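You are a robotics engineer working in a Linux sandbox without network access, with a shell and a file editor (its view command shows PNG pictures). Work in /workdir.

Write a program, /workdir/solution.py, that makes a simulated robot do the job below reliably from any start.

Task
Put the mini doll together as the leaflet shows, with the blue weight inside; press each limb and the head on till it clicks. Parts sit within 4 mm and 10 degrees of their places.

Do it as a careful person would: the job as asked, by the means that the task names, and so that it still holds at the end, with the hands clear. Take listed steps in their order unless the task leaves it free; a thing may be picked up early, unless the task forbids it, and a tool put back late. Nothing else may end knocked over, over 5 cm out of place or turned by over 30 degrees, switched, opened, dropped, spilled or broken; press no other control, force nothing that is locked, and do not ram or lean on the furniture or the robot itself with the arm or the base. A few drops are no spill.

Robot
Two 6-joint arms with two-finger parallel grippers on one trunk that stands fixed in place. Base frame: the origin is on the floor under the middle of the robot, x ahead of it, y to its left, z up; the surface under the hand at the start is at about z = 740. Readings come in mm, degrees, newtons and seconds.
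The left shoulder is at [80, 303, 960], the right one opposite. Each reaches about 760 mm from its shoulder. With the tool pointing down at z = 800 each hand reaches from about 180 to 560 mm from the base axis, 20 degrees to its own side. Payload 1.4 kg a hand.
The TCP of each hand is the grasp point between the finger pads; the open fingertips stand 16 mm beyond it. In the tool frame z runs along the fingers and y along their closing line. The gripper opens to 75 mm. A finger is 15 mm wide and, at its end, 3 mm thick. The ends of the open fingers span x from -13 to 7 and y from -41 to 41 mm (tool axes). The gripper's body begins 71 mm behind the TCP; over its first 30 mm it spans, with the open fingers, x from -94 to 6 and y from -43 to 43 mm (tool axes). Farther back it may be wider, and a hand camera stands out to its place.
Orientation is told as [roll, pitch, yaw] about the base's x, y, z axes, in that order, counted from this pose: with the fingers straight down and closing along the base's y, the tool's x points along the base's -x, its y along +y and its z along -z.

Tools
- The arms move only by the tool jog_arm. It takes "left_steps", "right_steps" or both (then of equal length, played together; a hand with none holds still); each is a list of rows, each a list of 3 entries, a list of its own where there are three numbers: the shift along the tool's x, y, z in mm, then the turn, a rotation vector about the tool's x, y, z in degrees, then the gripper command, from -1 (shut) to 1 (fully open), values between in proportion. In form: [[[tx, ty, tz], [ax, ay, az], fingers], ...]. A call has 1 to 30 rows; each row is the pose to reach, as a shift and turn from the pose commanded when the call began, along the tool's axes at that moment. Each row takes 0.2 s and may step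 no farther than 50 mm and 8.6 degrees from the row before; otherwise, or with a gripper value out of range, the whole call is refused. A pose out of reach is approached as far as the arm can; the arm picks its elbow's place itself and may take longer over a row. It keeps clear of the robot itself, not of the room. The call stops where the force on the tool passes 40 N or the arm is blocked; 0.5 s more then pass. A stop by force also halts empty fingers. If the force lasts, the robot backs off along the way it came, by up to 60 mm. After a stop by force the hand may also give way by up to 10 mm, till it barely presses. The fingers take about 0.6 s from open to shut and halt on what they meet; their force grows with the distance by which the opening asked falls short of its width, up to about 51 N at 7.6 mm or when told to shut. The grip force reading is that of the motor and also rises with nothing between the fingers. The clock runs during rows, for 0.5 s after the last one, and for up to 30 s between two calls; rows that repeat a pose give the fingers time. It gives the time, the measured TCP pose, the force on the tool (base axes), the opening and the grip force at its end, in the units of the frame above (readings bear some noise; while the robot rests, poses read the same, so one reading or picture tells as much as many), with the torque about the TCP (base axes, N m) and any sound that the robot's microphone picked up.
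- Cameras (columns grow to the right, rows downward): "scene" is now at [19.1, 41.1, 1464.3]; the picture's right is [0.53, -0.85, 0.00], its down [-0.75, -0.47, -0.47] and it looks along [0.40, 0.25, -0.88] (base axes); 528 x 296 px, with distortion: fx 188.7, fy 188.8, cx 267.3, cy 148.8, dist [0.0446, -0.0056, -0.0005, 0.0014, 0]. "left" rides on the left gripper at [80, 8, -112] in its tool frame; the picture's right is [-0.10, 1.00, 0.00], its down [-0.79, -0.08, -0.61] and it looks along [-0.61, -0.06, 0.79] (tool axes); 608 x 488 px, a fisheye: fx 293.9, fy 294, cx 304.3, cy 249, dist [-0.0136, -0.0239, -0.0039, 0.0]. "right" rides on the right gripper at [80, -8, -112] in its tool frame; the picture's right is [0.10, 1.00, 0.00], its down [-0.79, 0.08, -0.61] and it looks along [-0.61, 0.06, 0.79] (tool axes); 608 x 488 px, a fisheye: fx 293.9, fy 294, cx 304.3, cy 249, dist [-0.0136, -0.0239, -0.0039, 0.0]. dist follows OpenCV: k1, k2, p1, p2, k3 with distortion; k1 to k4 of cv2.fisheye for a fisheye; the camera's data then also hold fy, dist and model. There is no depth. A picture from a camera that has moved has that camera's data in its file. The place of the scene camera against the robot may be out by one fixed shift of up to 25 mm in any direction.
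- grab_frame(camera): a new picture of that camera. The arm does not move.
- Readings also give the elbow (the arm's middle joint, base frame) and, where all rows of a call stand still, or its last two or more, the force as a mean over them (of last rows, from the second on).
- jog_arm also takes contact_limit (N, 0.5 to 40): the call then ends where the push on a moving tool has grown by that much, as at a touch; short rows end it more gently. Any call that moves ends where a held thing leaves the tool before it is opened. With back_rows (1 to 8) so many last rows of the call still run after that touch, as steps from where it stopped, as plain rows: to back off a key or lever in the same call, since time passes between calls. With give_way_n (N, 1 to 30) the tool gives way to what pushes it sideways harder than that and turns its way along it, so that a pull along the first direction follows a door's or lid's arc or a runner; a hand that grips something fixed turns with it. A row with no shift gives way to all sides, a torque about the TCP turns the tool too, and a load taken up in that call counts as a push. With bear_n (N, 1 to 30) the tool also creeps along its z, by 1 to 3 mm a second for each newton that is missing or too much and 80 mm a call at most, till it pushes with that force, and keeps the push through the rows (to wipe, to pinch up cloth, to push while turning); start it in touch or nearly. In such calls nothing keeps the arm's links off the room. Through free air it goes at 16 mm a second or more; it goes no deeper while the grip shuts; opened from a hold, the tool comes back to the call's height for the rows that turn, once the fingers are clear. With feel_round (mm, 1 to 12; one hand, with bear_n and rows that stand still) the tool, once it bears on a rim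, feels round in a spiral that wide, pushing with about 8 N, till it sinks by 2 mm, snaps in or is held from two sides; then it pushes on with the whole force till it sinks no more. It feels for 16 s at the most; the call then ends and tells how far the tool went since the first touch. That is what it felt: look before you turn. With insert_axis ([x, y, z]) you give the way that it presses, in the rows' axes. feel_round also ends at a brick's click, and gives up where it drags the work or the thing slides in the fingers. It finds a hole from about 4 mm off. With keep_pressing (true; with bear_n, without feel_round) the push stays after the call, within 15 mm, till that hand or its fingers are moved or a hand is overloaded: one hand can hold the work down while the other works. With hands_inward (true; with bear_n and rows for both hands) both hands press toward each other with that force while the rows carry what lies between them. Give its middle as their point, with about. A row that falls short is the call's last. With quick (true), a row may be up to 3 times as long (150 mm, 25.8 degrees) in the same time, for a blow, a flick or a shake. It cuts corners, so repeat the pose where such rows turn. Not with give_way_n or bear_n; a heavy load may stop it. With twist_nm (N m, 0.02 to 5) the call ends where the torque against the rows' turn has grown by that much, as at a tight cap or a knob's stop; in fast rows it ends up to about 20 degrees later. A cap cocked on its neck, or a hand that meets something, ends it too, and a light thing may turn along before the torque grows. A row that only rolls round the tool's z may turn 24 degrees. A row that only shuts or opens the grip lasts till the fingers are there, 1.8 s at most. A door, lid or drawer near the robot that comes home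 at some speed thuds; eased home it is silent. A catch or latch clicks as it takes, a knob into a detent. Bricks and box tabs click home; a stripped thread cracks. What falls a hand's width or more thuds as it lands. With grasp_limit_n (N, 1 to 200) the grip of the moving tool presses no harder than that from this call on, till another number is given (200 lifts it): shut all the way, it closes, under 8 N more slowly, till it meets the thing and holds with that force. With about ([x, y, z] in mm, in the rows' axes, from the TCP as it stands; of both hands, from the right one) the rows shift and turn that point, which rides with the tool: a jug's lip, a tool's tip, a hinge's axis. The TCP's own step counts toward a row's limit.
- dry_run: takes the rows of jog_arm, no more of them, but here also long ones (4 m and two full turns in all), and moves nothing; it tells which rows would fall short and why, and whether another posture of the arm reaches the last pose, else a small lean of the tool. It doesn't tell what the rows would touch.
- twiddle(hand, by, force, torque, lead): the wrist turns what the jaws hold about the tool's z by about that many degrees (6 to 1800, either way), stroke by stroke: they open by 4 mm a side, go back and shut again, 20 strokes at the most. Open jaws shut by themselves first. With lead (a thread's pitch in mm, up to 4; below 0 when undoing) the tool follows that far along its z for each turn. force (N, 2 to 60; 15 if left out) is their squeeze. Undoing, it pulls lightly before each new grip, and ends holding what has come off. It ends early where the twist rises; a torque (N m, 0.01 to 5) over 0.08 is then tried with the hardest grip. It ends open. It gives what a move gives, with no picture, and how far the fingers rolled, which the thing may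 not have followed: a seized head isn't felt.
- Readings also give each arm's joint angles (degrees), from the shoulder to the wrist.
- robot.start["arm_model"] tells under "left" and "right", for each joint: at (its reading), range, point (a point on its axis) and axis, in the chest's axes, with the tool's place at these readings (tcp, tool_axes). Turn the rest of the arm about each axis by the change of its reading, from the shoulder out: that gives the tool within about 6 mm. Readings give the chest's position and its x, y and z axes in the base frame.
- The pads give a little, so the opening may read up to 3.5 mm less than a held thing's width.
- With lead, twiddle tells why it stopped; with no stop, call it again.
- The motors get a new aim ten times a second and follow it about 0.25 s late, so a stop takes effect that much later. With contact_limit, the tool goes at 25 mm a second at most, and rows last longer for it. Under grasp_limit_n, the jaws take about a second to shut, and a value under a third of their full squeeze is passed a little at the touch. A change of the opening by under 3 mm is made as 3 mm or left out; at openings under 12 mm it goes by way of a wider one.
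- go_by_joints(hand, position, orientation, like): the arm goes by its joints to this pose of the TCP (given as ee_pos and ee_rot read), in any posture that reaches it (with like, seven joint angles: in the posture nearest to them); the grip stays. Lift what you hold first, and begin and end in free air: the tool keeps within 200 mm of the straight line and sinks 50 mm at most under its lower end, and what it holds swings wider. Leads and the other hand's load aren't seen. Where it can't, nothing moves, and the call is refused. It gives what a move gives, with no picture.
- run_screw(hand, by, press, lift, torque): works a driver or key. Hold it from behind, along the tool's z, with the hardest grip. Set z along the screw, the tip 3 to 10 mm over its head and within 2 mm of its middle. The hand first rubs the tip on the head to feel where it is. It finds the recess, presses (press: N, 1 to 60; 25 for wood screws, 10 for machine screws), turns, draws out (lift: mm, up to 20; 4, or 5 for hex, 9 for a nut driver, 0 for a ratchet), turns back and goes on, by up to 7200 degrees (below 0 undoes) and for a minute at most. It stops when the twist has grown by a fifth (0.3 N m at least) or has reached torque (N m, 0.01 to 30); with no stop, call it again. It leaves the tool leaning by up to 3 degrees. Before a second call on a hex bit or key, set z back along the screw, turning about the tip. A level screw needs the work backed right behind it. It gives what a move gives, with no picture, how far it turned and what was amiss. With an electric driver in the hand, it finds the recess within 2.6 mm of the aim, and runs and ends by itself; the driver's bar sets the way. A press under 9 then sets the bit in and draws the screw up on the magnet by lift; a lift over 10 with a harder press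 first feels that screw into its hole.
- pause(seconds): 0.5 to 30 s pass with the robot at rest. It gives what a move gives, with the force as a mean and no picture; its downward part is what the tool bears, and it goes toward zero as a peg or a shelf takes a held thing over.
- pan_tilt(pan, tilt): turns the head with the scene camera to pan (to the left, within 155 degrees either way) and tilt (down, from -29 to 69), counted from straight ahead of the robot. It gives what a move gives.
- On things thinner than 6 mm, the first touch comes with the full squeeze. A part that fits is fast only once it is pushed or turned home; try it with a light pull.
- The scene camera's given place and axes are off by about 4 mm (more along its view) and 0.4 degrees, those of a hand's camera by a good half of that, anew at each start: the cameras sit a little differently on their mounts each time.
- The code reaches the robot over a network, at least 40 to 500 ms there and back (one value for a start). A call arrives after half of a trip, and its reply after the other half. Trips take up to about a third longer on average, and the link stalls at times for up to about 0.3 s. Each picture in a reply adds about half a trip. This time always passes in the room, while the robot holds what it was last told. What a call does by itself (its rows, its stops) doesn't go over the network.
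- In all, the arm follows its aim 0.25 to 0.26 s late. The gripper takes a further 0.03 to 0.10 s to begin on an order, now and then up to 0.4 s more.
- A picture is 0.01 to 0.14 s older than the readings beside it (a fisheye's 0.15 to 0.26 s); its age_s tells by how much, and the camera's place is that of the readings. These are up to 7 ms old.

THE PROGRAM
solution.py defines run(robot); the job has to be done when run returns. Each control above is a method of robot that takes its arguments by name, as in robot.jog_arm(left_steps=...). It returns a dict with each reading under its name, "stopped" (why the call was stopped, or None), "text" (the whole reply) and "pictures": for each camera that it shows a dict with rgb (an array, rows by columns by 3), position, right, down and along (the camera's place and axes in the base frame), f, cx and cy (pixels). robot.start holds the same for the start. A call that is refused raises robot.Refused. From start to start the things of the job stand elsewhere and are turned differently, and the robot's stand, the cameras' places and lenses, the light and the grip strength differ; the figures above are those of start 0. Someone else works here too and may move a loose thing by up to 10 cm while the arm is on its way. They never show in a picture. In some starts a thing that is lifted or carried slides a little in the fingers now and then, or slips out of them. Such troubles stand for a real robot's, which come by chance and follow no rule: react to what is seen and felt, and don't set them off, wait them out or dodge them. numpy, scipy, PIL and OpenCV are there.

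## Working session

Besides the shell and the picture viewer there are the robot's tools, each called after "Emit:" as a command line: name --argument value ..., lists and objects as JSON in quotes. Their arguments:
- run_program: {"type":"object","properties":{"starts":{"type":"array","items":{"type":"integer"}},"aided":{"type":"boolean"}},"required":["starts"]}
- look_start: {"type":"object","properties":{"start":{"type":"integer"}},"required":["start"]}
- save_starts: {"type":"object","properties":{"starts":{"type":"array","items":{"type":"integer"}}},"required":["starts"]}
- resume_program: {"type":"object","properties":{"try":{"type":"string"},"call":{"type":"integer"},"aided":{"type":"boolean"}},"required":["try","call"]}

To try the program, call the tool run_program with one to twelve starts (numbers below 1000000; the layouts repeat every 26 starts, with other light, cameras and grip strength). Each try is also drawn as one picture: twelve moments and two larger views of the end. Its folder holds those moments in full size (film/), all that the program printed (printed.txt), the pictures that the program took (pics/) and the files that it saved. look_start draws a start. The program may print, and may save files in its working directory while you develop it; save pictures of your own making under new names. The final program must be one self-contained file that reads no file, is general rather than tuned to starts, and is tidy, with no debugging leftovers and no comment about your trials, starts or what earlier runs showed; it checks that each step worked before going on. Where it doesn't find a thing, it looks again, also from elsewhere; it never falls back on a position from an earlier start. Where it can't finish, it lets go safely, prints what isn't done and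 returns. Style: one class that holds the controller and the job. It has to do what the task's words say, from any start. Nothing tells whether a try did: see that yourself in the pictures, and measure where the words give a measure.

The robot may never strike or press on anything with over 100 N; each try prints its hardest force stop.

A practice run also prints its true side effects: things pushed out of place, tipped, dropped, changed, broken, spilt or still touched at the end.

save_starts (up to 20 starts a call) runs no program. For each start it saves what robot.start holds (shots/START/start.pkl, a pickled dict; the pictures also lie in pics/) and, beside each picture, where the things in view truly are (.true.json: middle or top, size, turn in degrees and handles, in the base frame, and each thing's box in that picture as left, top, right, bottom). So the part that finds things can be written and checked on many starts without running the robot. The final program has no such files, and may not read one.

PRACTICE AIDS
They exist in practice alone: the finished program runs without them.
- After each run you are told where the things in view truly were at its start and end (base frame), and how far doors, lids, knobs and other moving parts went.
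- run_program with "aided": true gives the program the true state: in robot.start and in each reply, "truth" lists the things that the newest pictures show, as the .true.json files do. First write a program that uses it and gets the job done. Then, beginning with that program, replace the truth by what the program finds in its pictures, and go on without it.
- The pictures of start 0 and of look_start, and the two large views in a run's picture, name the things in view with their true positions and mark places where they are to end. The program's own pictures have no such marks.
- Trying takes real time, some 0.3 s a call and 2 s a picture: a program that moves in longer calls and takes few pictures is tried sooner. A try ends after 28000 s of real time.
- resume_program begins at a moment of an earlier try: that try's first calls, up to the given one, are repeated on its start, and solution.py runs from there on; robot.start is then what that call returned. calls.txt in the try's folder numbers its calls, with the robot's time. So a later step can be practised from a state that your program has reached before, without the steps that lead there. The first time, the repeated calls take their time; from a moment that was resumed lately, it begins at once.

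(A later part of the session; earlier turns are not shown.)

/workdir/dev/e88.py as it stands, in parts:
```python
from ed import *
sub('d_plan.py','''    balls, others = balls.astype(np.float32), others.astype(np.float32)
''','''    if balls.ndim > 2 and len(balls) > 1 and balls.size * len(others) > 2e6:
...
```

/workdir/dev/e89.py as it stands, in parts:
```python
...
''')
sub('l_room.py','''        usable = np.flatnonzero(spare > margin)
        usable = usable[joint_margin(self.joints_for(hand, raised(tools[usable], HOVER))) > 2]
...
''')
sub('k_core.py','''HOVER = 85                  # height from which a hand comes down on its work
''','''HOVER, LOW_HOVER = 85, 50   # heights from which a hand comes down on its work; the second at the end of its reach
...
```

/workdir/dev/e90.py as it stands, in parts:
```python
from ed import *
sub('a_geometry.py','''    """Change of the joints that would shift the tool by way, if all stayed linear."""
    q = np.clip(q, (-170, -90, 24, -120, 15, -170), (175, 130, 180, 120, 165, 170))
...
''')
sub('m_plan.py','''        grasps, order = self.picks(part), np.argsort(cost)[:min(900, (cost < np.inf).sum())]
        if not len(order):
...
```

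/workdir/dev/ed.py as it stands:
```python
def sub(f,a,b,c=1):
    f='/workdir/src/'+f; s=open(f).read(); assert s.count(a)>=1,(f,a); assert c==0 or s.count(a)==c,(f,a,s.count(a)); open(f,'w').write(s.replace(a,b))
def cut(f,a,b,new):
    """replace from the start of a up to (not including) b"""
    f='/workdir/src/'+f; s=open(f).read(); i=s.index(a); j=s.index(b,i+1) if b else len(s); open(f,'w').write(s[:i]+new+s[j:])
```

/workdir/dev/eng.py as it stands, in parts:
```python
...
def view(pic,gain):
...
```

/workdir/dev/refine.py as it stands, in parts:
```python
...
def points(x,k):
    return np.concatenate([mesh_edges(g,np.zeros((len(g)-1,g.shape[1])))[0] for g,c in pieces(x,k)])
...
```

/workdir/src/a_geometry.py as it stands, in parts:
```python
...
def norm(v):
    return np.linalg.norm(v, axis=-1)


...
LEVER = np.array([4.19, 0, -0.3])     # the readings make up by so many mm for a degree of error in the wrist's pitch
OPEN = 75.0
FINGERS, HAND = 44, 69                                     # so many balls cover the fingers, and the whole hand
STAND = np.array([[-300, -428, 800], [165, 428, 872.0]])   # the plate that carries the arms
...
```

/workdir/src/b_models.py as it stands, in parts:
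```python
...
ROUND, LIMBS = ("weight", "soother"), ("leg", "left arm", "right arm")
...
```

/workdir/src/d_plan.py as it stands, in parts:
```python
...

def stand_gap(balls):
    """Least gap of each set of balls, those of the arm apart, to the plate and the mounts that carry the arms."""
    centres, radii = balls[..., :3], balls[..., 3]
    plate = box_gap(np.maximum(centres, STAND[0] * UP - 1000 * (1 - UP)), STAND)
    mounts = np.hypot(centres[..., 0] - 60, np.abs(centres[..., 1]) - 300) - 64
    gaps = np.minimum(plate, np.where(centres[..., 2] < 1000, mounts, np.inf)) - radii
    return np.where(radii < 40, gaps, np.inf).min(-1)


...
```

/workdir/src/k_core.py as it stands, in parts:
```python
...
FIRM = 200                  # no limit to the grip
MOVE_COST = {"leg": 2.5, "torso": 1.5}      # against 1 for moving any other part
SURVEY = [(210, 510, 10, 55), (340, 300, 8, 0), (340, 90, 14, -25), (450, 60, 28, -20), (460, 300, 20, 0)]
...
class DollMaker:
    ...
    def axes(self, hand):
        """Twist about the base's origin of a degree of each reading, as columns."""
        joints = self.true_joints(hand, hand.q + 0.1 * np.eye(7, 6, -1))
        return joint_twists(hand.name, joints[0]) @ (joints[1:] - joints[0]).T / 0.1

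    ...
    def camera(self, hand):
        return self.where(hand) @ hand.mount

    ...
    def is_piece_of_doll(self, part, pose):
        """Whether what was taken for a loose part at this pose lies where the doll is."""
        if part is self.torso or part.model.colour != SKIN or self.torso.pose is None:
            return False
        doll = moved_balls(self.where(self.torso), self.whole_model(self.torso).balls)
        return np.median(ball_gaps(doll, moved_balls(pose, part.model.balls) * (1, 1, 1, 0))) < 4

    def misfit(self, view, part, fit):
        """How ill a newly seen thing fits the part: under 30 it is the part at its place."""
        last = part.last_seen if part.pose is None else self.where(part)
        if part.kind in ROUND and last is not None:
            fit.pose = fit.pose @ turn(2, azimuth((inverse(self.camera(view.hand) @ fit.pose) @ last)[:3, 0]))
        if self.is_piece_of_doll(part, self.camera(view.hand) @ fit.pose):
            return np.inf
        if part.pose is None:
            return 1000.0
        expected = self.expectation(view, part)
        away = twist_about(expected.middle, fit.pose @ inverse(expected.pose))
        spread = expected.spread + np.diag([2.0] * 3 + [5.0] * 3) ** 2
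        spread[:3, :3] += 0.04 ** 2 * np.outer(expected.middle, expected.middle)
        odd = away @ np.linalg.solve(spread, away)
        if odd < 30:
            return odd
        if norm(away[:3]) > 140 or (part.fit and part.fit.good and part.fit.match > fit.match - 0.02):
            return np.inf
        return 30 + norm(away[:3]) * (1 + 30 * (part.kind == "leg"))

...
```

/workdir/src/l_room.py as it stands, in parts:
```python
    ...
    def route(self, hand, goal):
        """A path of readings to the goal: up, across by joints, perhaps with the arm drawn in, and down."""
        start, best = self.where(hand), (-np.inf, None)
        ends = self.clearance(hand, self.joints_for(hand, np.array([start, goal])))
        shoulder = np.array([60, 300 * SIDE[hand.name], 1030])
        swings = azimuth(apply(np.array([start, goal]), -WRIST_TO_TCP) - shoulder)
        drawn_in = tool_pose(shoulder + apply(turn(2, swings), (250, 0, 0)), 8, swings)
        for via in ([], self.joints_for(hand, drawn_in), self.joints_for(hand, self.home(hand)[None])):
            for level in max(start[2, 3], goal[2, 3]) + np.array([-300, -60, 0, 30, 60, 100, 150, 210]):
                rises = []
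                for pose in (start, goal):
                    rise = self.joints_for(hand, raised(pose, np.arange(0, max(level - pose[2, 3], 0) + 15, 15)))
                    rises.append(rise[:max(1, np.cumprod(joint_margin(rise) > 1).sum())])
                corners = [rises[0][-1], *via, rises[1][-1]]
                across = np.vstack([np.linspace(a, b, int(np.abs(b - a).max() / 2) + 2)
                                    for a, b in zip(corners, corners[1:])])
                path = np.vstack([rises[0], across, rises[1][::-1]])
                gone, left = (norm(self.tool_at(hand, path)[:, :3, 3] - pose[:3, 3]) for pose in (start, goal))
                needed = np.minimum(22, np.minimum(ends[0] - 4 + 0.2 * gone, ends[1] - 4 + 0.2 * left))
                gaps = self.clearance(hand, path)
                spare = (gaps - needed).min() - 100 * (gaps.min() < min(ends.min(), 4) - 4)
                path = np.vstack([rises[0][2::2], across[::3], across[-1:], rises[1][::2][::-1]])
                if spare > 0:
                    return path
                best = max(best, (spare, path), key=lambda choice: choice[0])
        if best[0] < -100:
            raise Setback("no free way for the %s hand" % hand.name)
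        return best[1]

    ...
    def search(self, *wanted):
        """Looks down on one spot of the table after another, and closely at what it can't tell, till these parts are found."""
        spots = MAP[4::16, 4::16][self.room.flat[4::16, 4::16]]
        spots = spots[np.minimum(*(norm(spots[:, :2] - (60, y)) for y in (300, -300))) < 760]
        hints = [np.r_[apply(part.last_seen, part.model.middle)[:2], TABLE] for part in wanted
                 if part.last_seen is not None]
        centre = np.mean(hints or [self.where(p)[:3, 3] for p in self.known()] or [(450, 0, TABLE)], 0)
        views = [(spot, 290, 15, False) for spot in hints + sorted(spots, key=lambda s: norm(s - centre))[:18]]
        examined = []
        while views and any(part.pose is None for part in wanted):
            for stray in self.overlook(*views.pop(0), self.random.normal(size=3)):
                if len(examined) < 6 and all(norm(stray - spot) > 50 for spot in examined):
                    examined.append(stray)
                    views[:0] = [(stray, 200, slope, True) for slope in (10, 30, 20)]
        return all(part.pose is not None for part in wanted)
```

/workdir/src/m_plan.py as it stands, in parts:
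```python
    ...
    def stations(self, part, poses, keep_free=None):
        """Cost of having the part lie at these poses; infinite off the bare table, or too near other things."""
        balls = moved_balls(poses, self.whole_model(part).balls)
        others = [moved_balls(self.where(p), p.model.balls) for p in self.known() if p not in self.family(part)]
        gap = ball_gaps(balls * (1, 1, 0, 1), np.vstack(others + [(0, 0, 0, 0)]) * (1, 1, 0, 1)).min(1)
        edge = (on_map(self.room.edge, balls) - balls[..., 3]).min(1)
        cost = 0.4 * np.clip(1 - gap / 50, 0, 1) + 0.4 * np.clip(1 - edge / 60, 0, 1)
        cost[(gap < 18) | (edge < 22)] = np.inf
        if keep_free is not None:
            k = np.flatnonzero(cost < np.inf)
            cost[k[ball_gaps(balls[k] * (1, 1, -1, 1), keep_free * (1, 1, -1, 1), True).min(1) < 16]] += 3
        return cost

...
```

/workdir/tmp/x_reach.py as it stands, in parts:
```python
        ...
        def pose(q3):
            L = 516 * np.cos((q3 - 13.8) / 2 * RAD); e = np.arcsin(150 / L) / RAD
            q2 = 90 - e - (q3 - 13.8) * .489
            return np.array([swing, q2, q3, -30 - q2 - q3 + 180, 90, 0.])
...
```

```bash
cd /workdir/dev; export OMP_NUM_THREADS=1 OPENBLAS_NUM_THREADS=1; python3 - <<'E'
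from ed import *
sub('l_room.py','np.array([-300, -60, 0, 30, 60, 100, 150, 210])','np.array([-300, -60, 0, 15, 30, 60, 100, 150, 210])')
sub('k_core.py','MOVE_COST = {"leg": 2.5, "torso": 1.5}      # against 1 for moving any other part','MOVE_COST = {"leg": 2.5, "head": 2.0, "torso": 1.5}     # against 1 for moving any other part')
sub('m_plan.py','''0.4 * np.clip(1 - edge / 60, 0, 1)
''','''0.4 * np.clip(1 - edge / 60, 0, 1)
        cost += 0.6 * np.clip(1 - edge / 130, 0, 1) * (part.kind in ROUND + ("head",))
''')
sub('m_plan.py','''        """Cost of having the part lie at these poses; infinite off the bare table, or too near other things."""''','''        """Cost of having the part lie at these poses; infinite off the bare table, or too near other things.

        What can roll is kept the farthest from the edges.
        """''')
sub('k_core.py','''        if self.is_piece_of_doll(part, self.camera(view.hand) @ fit.pose):
            return np.inf''','''        pose = self.camera(view.hand) @ fit.pose
        if self.is_piece_of_doll(part, pose) or distance_to_arms(pose[:3, 3]) > REACH + 60:
            return np.inf''')
sub('l_room.py','''        spots = spots[np.minimum(*(norm(spots[:, :2] - (60, y)) for y in (300, -300))) < 760]''','''        spots = spots[distance_to_arms(spots) < REACH]''')
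sub('d_plan.py','''def stand_gap(balls):''','''def distance_to_arms(points):
    """Level distance to the nearer of the arms' first axes."""
    return np.hypot(points[..., 0] - 60, np.abs(points[..., 1]) - 300)


def stand_gap(balls):''')
sub('d_plan.py','''    mounts = np.hypot(centres[..., 0] - 60, np.abs(centres[..., 1]) - 300) - 64
''','''    mounts = distance_to_arms(centres) - 64
''')
sub('a_geometry.py','''OPEN = 75.0
''','''OPEN, REACH = 75.0, 760.0
''')
E
grep -h -B1 -A3 "has moved\|not where it was" ../runs/06[38]*/dbg/log.txt | grep -E "FOUND|PICK|RECOVER" | cut -c1-150 | head -30
```

```text
#245 RECOVER [('assemble', 2481), ('assemble', 2230), ('pick', 2465), ('pick', 2039), ('grip', 2013), ('find_in_place', 2001)]
#47 RECOVER [('prepare', 2473), ('prepare', 1976), ('place_doll', 1935), ('move', 1835), ('pick', 2465), ('pick', 2039), ('grip', 2013), ('find_in_pla
#53 FOUND torso [449. 405. 740.  -0.  -0. -52.] merit 0.86
#202 RECOVER [('prepare', 2473), ('prepare', 1983), ('restage', 1894), ('move', 1835), ('pick', 2465), ('pick', 2039), ('grip', 2013), ('find_in_place
#556 RECOVER [('prepare', 2473), ('prepare', 1983), ('restage', 1894), ('move', 1835), ('pick', 2465), ('pick', 2039), ('grip', 2013), ('find_in_place
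#339 RECOVER [('prepare', 2484), ('prepare', 1994), ('restage', 1905), ('move', 1846), ('pick', 2476), ('pick', 2050), ('grip', 2024), ('find_in_place
#314 RECOVER [('prepare', 2484), ('prepare', 1994), ('restage', 1905), ('move', 1846), ('pick', 2476), ('pick', 2050), ('grip', 2024), ('find_in_place
#489 RECOVER [('assemble', 2492), ('assemble', 2241), ('pick', 2476), ('pick', 2050), ('grip', 2024), ('find_in_place', 2012)]
```

```bash
cd /workdir; ls; ls src; wc -l src/*.py; cat build.sh; ls runs 2>/dev/null | tail; ls dev
```

```text
__pycache__
build.sh
dbg
dev
old
pics
resume.sh
runs
shots
solution.py
src
start0
tmp
a_geometry.py
b_models.py
c_vision.py
d_plan.py
e12.py
e9.py
k_core.py
l_room.py
m_plan.py
n_skills.py
o_run.py
x_dev.py
x_e.py
x_s.py
z_blob.py
   219 src/a_geometry.py
   211 src/b_models.py
   313 src/c_vision.py
   195 src/d_plan.py
    37 src/e12.py
    74 src/e9.py
   522 src/k_core.py
   226 src/l_room.py
   321 src/m_plan.py
   293 src/n_skills.py
    94 src/o_run.py
   123 src/x_dev.py
    16 src/x_e.py
    16 src/x_s.py
     3 src/z_blob.py
  2663 total
#!/bin/sh
cd /workdir/src; cat [a-w]_*.py "$@" > ../solution.py
068_start1023
068_start1027
068_start1038
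068_start1043
068_start1044
068_start1058
068_start1070
068_start1073
068_start1077
068_start211
ba.py
ba2.py
base.py
c1.py
c2.py
c3.py
c4.py
e1.py
e2.py
e3.py
e4.py
e5.py
e6.py
e70.py
e71.py
e72.py
e73.py
e74.py
e75.py
e76.py
e77.py
e78.py
e79.py
e80.py
e81.py
e82.py
e83.py
e84.py
e85.py
e86.py
e87.py
e88.py
e89.py
e90.py
e91.py
ed.py
eng.py
fake.py
fall.py
fl.py
lost.py
meas.py
mem.py
merge.py
off.py
ov.py
p.sh
q.sh
raw.py
refine.py
reg.py
rooms.py
sf2.py
shapefit.py
shapes.py
show.py
st.py
sv.py
t1.py
t10.py
t11.py
t12.py
t13.py
t14.py
t15.py
t16.py
t17.py
t18.py
t19.py
t2.py
t20.py
t21.py
t22.py
t23.py
t24.py
t25.py
t26.py
t27.py
t3.py
t4.py
t40.py
t41.py
t42.py
t43.py
t44.py
t45.py
t46.py
t47.py
t5.py
t50.py
t51.py
t52.py
t53.py
t54.py
t55.py
t56.py
t6.py
t60.py
t61.py
t62.py
t63.py
t64.py
t7.py
t70.py
t8.py
t80.py
t9.py
tries.py
v1.py
v2.py
v3.py
vis.py
w1.py
w10.py
w11.py
w12.py
w2.py
w3.py
w4.py
w5.py
w6.py
w7.py
w8.py
w9.py
why.py
```

```bash
cd /workdir; cat src/a_*.py src/b_*.py
```

```text
"""Puts the mini doll together: weight, legs, arms, head and soother.

Millimetres, degrees and newtons throughout. A pose is a 4 x 4 matrix, a twist
is a shift followed by a rotation vector.
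"""
from types import SimpleNamespace

import cv2
import numpy as np
from scipy import ndimage
from scipy.interpolate import PchipInterpolator
from scipy.spatial import ConvexHull

RAD = np.pi / 180
TABLE = 740.0
UP = np.array([0.0, 0.0, 1.0])


class Record(SimpleNamespace):
    """Plain data that equals only itself."""
    __eq__, __ne__, __hash__ = object.__eq__, object.__ne__, object.__hash__


# ------------------------------------------------------------------ geometry

def norm(v):
    return np.linalg.norm(v, axis=-1)


def unit(v):
    return np.asarray(v, float) / (norm(v)[..., None] + 1e-12)


def wrap(angle):
    return (angle + 180) % 360 - 180


def azimuth(v):
    return np.arctan2(v[..., 1], v[..., 0]) / RAD


def turn(axis, angle):
    """Pose(s) of a rotation about the x (0), y (1) or z (2) axis."""
    angle = np.asarray(angle, float) * RAD
    i, j = (axis + 1) % 3, (axis + 2) % 3
    m = np.zeros(angle.shape + (4, 4))
    m[..., axis, axis] = m[..., 3, 3] = 1
    m[..., i, i] = m[..., j, j] = np.cos(angle)
    m[..., j, i] = np.sin(angle)
    m[..., i, j] = -np.sin(angle)
    return m


def shift(*p):
    """Pose(s) of a shift, given as one vector or as x, y, z."""
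    p = np.asarray(p[0], float) if len(p) == 1 else np.stack(np.broadcast_arrays(*p), -1)
    m = np.zeros(p.shape[:-1] + (4, 4)) + np.eye(4)
    m[..., :3, 3] = p
    return m


def raised(m, height):
    return shift(0, 0, height) @ m


def inverse(m):
    return np.linalg.inv(m)


def apply(m, p):
    return np.asarray(p, float) @ np.swapaxes(m[..., :3, :3], -1, -2) + (
        m[..., None, :3, 3] if np.ndim(p) > 1 else m[..., :3, 3])


def moved_balls(m, balls):
    """Balls, as rows of x, y, z and radius, at the pose(s) m."""
    centres = apply(m, balls[..., :3])
    return np.concatenate([centres, np.broadcast_to(balls[..., 3:], centres.shape[:-1] + (1,))], -1)


def pose_of(twist):
    m = shift(twist[:3])
    m[:3, :3] = cv2.Rodrigues(np.asarray(twist[3:], float) * RAD)[0]
    return m


def twist_of(m):
    return np.r_[m[:3, 3], cv2.Rodrigues(m[:3, :3].copy())[0].ravel() / RAD]


def about(centre, twist):
    """Pose that shifts a point and turns about it."""
    return shift(centre) @ pose_of(twist) @ shift(-np.asarray(centre))


def twist_about(centre, m):
    return twist_of(shift(-np.asarray(centre)) @ m @ shift(centre))


def adjoint(m):
    """Takes twists from the frame m to the frame in which m is given."""
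    a = np.zeros((6, 6))
    a[:3, :3] = a[3:, 3:] = m[:3, :3]
    a[:3, 3:] = np.cross(m[:3, 3], m[:3, :3].T).T * RAD
    return a


def between(a, b, n):
    """n poses on the straight way from a to b, ending at b."""
    step = twist_of(inverse(a) @ b)
    return np.array([a @ pose_of(step * k / n) for k in range(1, n + 1)])


# ------------------------------------------------------------------ the arms

SIDE = {"left": 1, "right": -1}
DOWN = np.diag([-1.0, 1.0, -1.0, 1.0])
JOINT_LOW = np.array([-148, -88, 33, -88, 2, -118.0])
JOINT_HIGH = np.array([173, 118, 175, 88, 178, 118.0])
STIFFNESS = np.array([80, 80, 80, 10, 10, 10.0]) * RAD     # N m per degree
DEAD_BAND = np.array([0.25, 0.5, 0.45, 0.35, 0.42, 0.33])     # lag of a joint by friction
WRIST_TO_TCP = np.array([44, 0, 166.3])
LEVER = np.array([4.19, 0, -0.3])     # the readings make up by so many mm for a degree of error in the wrist's pitch
OPEN, REACH = 75.0, 760.0
FINGERS, HAND = 44, 69                                     # so many balls cover the fingers, and the whole hand
STAND = np.array([[-300, -428, 800], [165, 428, 872.0]])   # the plate that carries the arms


def tool_pose(point, tilt, heading):
    """Fingers down, tilted towards the heading, closing level across it."""
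    return shift(point) @ turn(2, heading) @ turn(1, -np.asarray(tilt)) @ DOWN


def links(hand, q):
    """Frames of the six joints and of the tool."""
    s, q = SIDE[hand], np.moveaxis(np.asarray(q, float), -1, 0)
    frames = [shift(60, 300 * s, 960) @ turn(2, -s * q[0])]
    for step in (shift(20, 0, 0) @ turn(1, q[1]), shift(0, 0, 264) @ turn(1, q[2] - 90),
                 shift(245, 0, 60) @ turn(1, q[3] - 90),
                 shift(0, 0, -74) @ turn(0, s * (q[4] - 90)), turn(2, s * q[5]),
                 DOWN @ shift(WRIST_TO_TCP)):
        frames.append(frames[-1] @ step)
    return frames


def forward(hand, q):
    return links(hand, q)[-1]


def joint_twists(hand, q):
    """Twist about the base's origin of a degree of each joint, as columns."""
    s = SIDE[hand]
    frames = links(hand, q)
    axes = np.array([f[:3, i] * sign for f, i, sign in
                     zip(frames, (2, 1, 1, 1, 0, 2), (-s, 1, 1, 1, s, s))])
    points = np.array([f[:3, 3] for f in frames[:6]])
    return np.hstack([np.cross(points, axes) * RAD, axes]).T


def backward(hand, tool):
    """Joint angles for the tool pose(s); out of reach, the elbow comes out below its limit."""
    s = SIDE[hand]
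    wrist = apply(tool, -WRIST_TO_TCP) - [60, 300 * s, 960]
    swing = azimuth(wrist)
    r = turn(2, -swing) @ tool @ DOWN
    pitch = np.arctan2(r[..., 0, 2], r[..., 2, 2])
    x = np.hypot(wrist[..., 0], wrist[..., 1]) + 74 * np.sin(pitch) - 20
    z = wrist[..., 2] + 74 * np.cos(pitch)
    upper, lower = 264, np.hypot(245, 60)
    bend = np.arccos(np.clip((x * x + z * z - upper ** 2 - lower ** 2) / (2 * upper * lower), -1, 1))
    q2 = (np.arctan2(x, z) - np.arctan2(lower * np.sin(bend), upper + lower * np.cos(bend))) / RAD
    q3 = (bend + np.arctan2(60, 245)) / RAD
    return np.stack([-s * swing, q2, q3, wrap(pitch / RAD - q2 - q3 + 180),
                     90 - s * np.arcsin(np.clip(r[..., 1, 2], -1, 1)) / RAD,
                     s * np.arctan2(r[..., 1, 0], r[..., 1, 1]) / RAD], -1)


def joint_drift(hand, q, way):
    """Change of the joints that would shift the tool by way, if all stayed linear; it is damped at full stretch."""
    q = np.clip(q, (-170, -90, 19, -120, 15, -170), (175, 130, 180, 120, 165, 170))
    q[..., 2] += 24 / (q[..., 2] - 13.8)
    return 100 * (backward(hand, shift(way / 100) @ forward(hand, q)) - q)


def joint_margin(q):
    return np.minimum(q - JOINT_LOW, JOINT_HIGH - q).min(-1)


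def hand_balls(opening):
    """Balls (x, y, z, radius) in the tool frame that cover the hand; the fingers come first."""
    finger = [(4, 1.5, 12.5, 3.6), (3, 2, 7, 4.2), (-2, 2, 7, 4.2), (2.5, 2.5, 0, 4.8), (-6, 2.5, 0, 5.5),
              (2, 3, -9, 5.5), (-6, 3, -9, 6), (-14, 3, -9, 6), (1, 4.5, -20, 7), (-11, 4.5, -20, 7.5),
              (-22, 4, -20, 7), (-1, 7, -33, 9), (-17, 7, -33, 10), (-33, 6, -33, 9), (-3, 11, -50, 12),
              (-24, 11, -50, 13), (-46, 9, -48, 11), (-66, 9, -56, 10), (-86, 9, -62, 10),
              (-4, 11, -65, 11), (-26, 11, -65, 12), (-48, 11, -65, 12)]
    balls = [(x, s * (y + opening / 2), z, r) for s in (1, -1) for x, y, z, r in finger]
    balls += [(x, y, -80, 16) for x in (-8, -32, -56, -80) for y in (-32, -11, 11, 32)]
    balls += [(-44, 0, z, 33) for z in (-105, -135, -165)] + [(-85, 0, -103, 24)]
    balls += [(83, 0, -116, 22), (58, 0, -122, 11), (38, 0, -124, 11), (16, 0, -126, 12), (-4, 0, -128, 12)]
    return np.array(balls, float)


def arm_balls(hand, q):
    """Balls that cover the upper arm and the forearm."""
    joints = np.stack([frame[..., :3, 3] for frame in links(hand, q)[1:5]], -2)
    blend = np.array([np.interp(np.r_[0:2.01:0.25, 3], range(4), row) for row in np.eye(4)]).T
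    centres = blend @ joints
    return np.concatenate([centres, np.full(centres.shape[:-1] + (1,), 42.0)], -1)


def hand_hulls(opening):
    """Planes of the convex pieces of the hand that can hide things, in the tool frame."""
    pieces = [[(x, y, z) for x in (-94, 8) for y in (-50, 50) for z in (-57, -95)],
              [(x, y, z) for x in (-80, -12) for y in (-32, 32) for z in (-95, -230)],
              [(x, y, z) for x in (-20, 72) for y in (-10, 10) for z in (-115, -135)]]
    edge = [(8.5, 17.5, 4), (-2, 17.5, 4), (8.5, -10, 9), (8.5, -57, 25), (-68, -57, 22)]
    for s in (1, -1):
        pieces.append([(x, s * (opening / 2 + y), z) for x, z, thick in edge for y in (-1, thick)])
    return [ConvexHull(p).equations for p in pieces]


# ------------------------------------------------------- shapes of the parts
# The torso, head, weight and soother stand on their origin, with x to the doll's
# front. A limb has its origin in the mouth of its socket, x away from the torso.

SKIN, WHITE, HAIR, BLUE, TEAL, HOLE, DULL = range(1, 8)
VOXEL = 0.7


def smooth(rows, n):
    k = np.arange(len(rows))
    return PchipInterpolator(k, np.asarray(rows, float))(np.linspace(0, k[-1], n * k[-1] + 1))


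def loft(centres, u, v, n):
    """Closed grid of points through rings with these centres and half axes."""
    a = np.arange(n)[:, None] * 2 * np.pi / n
    grid = centres[:, None] + (1 + (np.pi / n) ** 2 / 3) * (np.cos(a) * u[:, None] + np.sin(a) * v[:, None])
    ends = [centres[i] + (grid[i] - centres[i]) * 0.01 for i in (0, -1)]
    return np.concatenate([ends[0][None], grid, ends[1][None]])


def lathe(rows, n):
    """Rings about z from rows of z, half x[, half y[, centre x]]."""
    rows = np.asarray(rows, float).T
    zero = 0 * rows[0]
    return loft(np.c_[rows[3] if len(rows) > 3 else zero, zero, rows[0]],
                np.c_[rows[1], zero, zero], np.c_[zero, rows[min(2, len(rows) - 1)], zero], n)


def egg(centre, radii, n=20):
    a = np.linspace(0.12, np.pi - 0.12, n // 2 + 1)
    return lathe(np.c_[-np.cos(a), np.sin(a)], n) * radii + centre


def stud(seat, radius):
    """A flat boss with its white peg."""
    rows = [(-10, radius), (-5, radius), (-2.5, radius), (-0.6, radius), (0, radius - 0.6),
            (0, 4.62), (2.4, 4.6), (4.8, 4.6), (7.1, 3.3)]
    return apply(seat @ turn(1, 90), lathe(rows, 28)), [SKIN] * 6 + [WHITE] * 4


HIP = {s: shift(24.55, 15.8 * s, 14.8) @ turn(2, 22.25 * s) for s in (1, -1)}
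SHOULDER = {s: shift(2.94, 28.15 * s, 67.9) @ turn(2, 76.64 * s) for s in (1, -1)}


def torso_shape():
    nappy = smooth([(2, 22.83, 25.82), (9.9, 24.13, 27.95), (17.9, 24.79, 28.53),
                    (26.8, 25.75, 29.13), (35.68, 24.98, 28.96)], 3)
    chest = smooth([(35.98, 24.73, 28.31), (44.7, 24.11, 28.04), (55.6, 23.45, 27.19),
                    (66.5, 22.52, 26.55), (74.5, 21.98, 24.87), (80.4, 21.29, 22.99),
                    (85.4, 18.1, 18.48), (88.4, 16.29, 16.03)], 3)
    neck = [(91.4, 13.73, 13.73), (94.3, 13.73, 13.73), (95.3, 12.22, 12.22), (95.3, 11.13, 11.13)]
    body = lathe(np.vstack([nappy, chest, neck]), 72)
    colours = [SKIN] + [WHITE] * len(nappy) + [SKIN] * (len(chest) + 3) + [HOLE]
    return ([(body, colours)] + [stud(seat, 12.24) for seat in HIP.values()]
            + [stud(seat, 10.26) for seat in SHOULDER.values()])


def leg_shape():
    rows = smooth([(0, 13.50, 13.62, 0), (6.90, 13.74, 13.82, 0), (14.71, 13.92, 13.83, -0.11),
                   (23.56, 13.63, 13.64, -0.14), (32.41, 12.20, 12.36, -0.80), (41.27, 11.16, 11.18, -2.11),
                   (49.19, 10.59, 10.64, -3), (57, 9.27, 9.35, -3.87), (64.91, 8.02, 8.02, -4.92),
                   (72.84, 7.09, 7.32, -5.84)], 4)
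    shank = apply(turn(1, 90) @ turn(2, 180), lathe(np.vstack([(0, 4.80, 4.80, 0), rows]), 40))
    return [(shank, [HOLE] + [SKIN] * (len(rows) + 1)),
            (egg((74.51, 0, 3.28), (6.06, 8.77, 16.96), 56), SKIN),
            (egg((75.12, 0, 15.89), (2.97, 8.42, 3.89), 28), SKIN)]


def arm_shape(side):
    rows = smooth([(0, 0, 0, 10.65, 10.68, 0), (7.25, 0, 0, 10.73, 10.82, 0),
                   (14.49, -0.09, 0.04, 10.97, 10.87, 2), (21.74, 0.67, 0.07, 10.52, 10.46, 12),
                   (29.2, 3.01, 0.11, 10.12, 9.94, 40), (29.61, 6.16, 0.24, 9.83, 9.68, 68),
                   (32.79, 18.63, 0.59, 8.42, 8.25, 78), (35.37, 27.95, 0.86, 7.46, 7.16, 80),
                   (36.46, 36.23, 1.29, 6.94, 6.67, 80), (36.36, 41.49, 1.44, 7.05, 8.04, 80)], 4)
    rows = np.vstack([(0, 0, 0, 4.8, 4.8, 0), rows])
    bend, zero = rows[:, 5] * RAD, 0 * rows[:, 0]
    limb = loft(rows[:, :3], np.c_[-np.sin(bend), np.cos(bend), zero] * rows[:, 3:4],
                np.c_[zero, zero, rows[:, 4]], 36)
    pieces = [(limb, [HOLE] + [SKIN] * len(rows)),
              (egg((36.41, 41.98, 1.39), (7.03, 8.98, 7.89)), SKIN),
              (egg((36.15, 48.15, 1.68), (5.22, 2.28, 9.05)), SKIN),
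              (egg((31.09, 44.75, 2.11), (3.77, 2.57, 5.21)), SKIN)]
    return [(grid * [1, -side, 1], colour) for grid, colour in pieces]


def head_shape():
    ball = egg((0, 0, 0), (1, 1, 1), 72)
    x, y, z = np.moveaxis(ball, 2, 0)
    bulge = -0.16 * x * z - 0.55 * z * (1 - z * z) - 0.08 * x * y * y + 0.6 * z * y * y
    skull = ball * ((29.93, 27.18, 30.61) + bulge[..., None]) + (1.12, 0, 36.43)
    pieces = [(lathe(np.c_[[0, 4, 8, 12, 17], np.linspace(17.72, 18.6, 5)], 48), SKIN), (skull, HAIR),
              (egg((9.14, 0, 22.37), (20.44, 22.37, 20.6), 48), SKIN),
              (egg((17.79, 0, 10.72), (6.76, 8.56, 8.96), 24), SKIN),
              (egg((28.52, 0, 27.36), (5.27, 4.53, 3.39), 16), SKIN),
              (egg((32.08, 0, 17.85), (2.96, 4.81, 2.63), 16), SKIN)]
    for s in (1, -1):
        pieces += [(egg((16.36, 10.66 * s, 21.24), (11.3, 10.26, 11.69), 24), SKIN),
                   (egg((0, 27 * s, 29.83), (4.78, 3.17, 7.06), 24), SKIN)]
    return pieces


def weight_shape():
    return [(lathe([(0, 9.4)] + [(z, 10.35) for z in np.linspace(1, 79.9, 21)] + [(80.9, 9.4)], 36), BLUE)]


def soother_shape():
    rows = [(0, 9.9), (0.6, 10.5), (2.3, 10.5), (2.9, 9.9), (3.1, 5.8), (8, 5.8), (13.6, 5.7), (15, 4.3)]
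    return [(lathe(rows, 48), [DULL] * 2 + [TEAL] * 7)]


def mesh_edges(grid, colours):
    """Per edge: middle, the normals and colours of its two faces, length, way across it."""
    beside = np.roll(grid, -1, 1)
    normal = unit(np.cross(beside[1:] - grid[:-1], grid[1:] - beside[:-1]))
    centre = (grid[1:] + grid[:-1] + beside[1:] + beside[:-1]) / 4
    normal *= np.sign(((centre - centre.mean((0, 1))) * normal).sum())
    along = [(grid[1:] + grid[:-1]) / 2, np.roll(normal, 1, 1), normal, colours, colours,
             norm(grid[1:] - grid[:-1]), centre - np.roll(centre, 1, 1)]
    around = [(grid + beside)[1:-1] / 2, normal[:-1], normal[1:], colours[:-1], colours[1:],
              norm(beside - grid)[1:-1], centre[1:] - centre[:-1]]
    return [np.concatenate([x.reshape(-1, *x.shape[2:]) for x in pair]) for pair in zip(along, around)]


def fill_voxels(model, grid, colours):
    points, labels = [], []
    closed = np.concatenate([grid, grid[:, :1]], 1)
    for a, b, colour in zip(closed, closed[1:], colours[:, 0]):
        band = np.linspace(a, b, int(norm(b - a).max() / VOXEL * 2) + 2)
        steps = int(norm(np.diff(band, axis=1)).max() / VOXEL * 2) + 2
        points.append(np.linspace(band[:, :-1], band[:, 1:], steps).reshape(-1, 3))
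        labels.append(np.full(len(points[-1]), colour))
    index = ((np.concatenate(points) - model.corner) / VOXEL).astype(int)
    low, high = index.min(0) - 1, index.max(0) + 2
    piece = np.zeros(high - low, np.uint8)
    piece[tuple((index - low).T)] = np.concatenate(labels)
    piece[ndimage.binary_fill_holes(piece > 0) & (piece == 0)] = np.bincount(colours.ravel()).argmax()
    room = model.voxels[tuple(map(slice, low, high))]
    room[room == 0] = piece[room == 0]


def build_model(pieces, balls):
    """Edges for the outline, voxels for what a part hides, balls for keeping clear of it."""
    pieces = [(grid, np.broadcast_to(np.reshape(colour, (-1, 1)), (len(grid) - 1, grid.shape[1])))
              for grid, colour in pieces]
    columns = [np.concatenate(c) for c in zip(*[mesh_edges(*piece) for piece in pieces])]
    model = Record(**dict(zip(("point", "normal1", "normal2", "colour1", "colour2", "length", "across"), columns)))
    low, high = model.point.min(0), model.point.max(0)
    model.middle, model.corner = (low + high) / 2, low - 3
    model.radius = norm(model.point - model.middle).max() + 1
    model.voxels = np.zeros(np.ceil((high - low + 6) / VOXEL).astype(int), np.uint8)
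    for piece in pieces:
        fill_voxels(model, *piece)
    model.balls = np.array(balls, float)
    solid = model.voxels > 0
    shell = np.random.default_rng(0).permutation(np.argwhere(solid & ~ndimage.binary_erosion(solid)))[:3500]
    model.cloud, model.cloud_colour = model.corner + VOXEL * (shell + 0.5), model.voxels[tuple(shell.T)]
    model.cloud_normal = -unit(np.stack(np.gradient(ndimage.gaussian_filter(solid * 1.0, 1.5)), -1)[tuple(shell.T)])
    model.hull = model.point[ConvexHull(model.point).vertices]
    model.colour = {BLUE: BLUE, TEAL: TEAL}.get(model.colour1[-1], SKIN)
    return model


def build_models():
    pegs = [(*apply(seat, (2, 0, 0)), 6) for seat in (*HIP.values(), *SHOULDER.values())]
    models = {
        "torso": build_model(torso_shape(), [(0, y, z, r) for y in (-4, 4) for z, r in
                                             ((14, 25), (30, 26), (50, 24), (68, 22))] + [(0, 0, 85, 16)] + pegs),
        "leg": build_model(leg_shape(), [(6, 0, 0, 14), (21, 0, 0, 14), (36, 0, -1, 12), (49, 0, -3, 11),
                                         (61, 0, -4, 9), (73, 0, -4, 9), (74, 0, 11, 9)]),
        "head": build_model(head_shape(), [(1, 0, 36, 31), (0, 0, 8, 19), (16, 0, 20, 19)]),
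        "weight": build_model(weight_shape(), [(0, 0, z, 11.5) for z in np.linspace(7, 74, 6)]),
        "soother": build_model(soother_shape(), [(0, 0, 2, 10), (0, 0, 10, 5.5)])}
    head = models["head"]
    head.cloud_colour[head.cloud @ [-0.62, 0, 0.78] < 24] = SKIN
    for name, s in SIDE.items():
        models[name + " arm"] = build_model(arm_shape(s), [
            (5, 0, 0, 11), (16, 0, 0, 11), (28, -3 * s, 0, 10.5), (32, -16 * s, 0, 9),
            (35, -29 * s, 1, 8), (36, -42 * s, 1, 9)])
    for kind, model in models.items():
        model.up, model.long = REST[kind][2, :3], 0 if kind in LIMBS else 2
    return models


ROUND, LIMBS = ("weight", "soother"), ("leg", "left arm", "right arm")
REST = {"torso": np.eye(4), "head": np.eye(4), "weight": np.eye(4), "soother": np.eye(4), "leg": shift(0, 0, 13.6),
        **{name + " arm": shift(0, 0, 12.4) @ turn(1, 3.5) @ turn(0, 3.4 * s) for name, s in SIDE.items()}}
SPINS = turn(2, np.arange(0, 360, 15))
FALLEN = {"torso": turn(1, 94) @ SPINS, "head": turn(1, 97) @ SPINS, "weight": turn(1, [90]), "soother": turn(1, [113]),
          "leg": np.vstack([turn(1, 4) @ turn(0, [-90, -45, 45, 90]), turn(1, [-90])]),
          **{name + " arm": turn(1, [180, 58, 90, 122, -90]) @ turn(2, s * np.array([0, -7, -7, -7, -39]))
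             for name, s in SIDE.items()}}


def ways_to_lie(kind, model, any_way):
    """Poses on a floor at z = 0, turned all round: as the part usually lies, and as it may after a fall."""
    usual = turn(2, np.arange(0, 360, 360 if kind in ROUND else 10)) @ REST[kind]
    fallen = raised(FALLEN[kind], -apply(FALLEN[kind], model.hull)[..., 2].min(1))
    fallen = (turn(2, np.arange(0, 360, 12))[:, None] @ fallen).reshape(-1, 4, 4)
    return np.vstack([usual, fallen]) if any_way else usual


def way_of(model, pose):
    """How a part lies on the table, as a pose over the origin of a floor at z = 0."""
    return shift(*-apply(pose, model.middle)[:2], -TABLE) @ pose


def lies_as_usual(kind, pose):
    return pose[2, :3] @ REST[kind][2, :3] > np.cos(22 * RAD)
```

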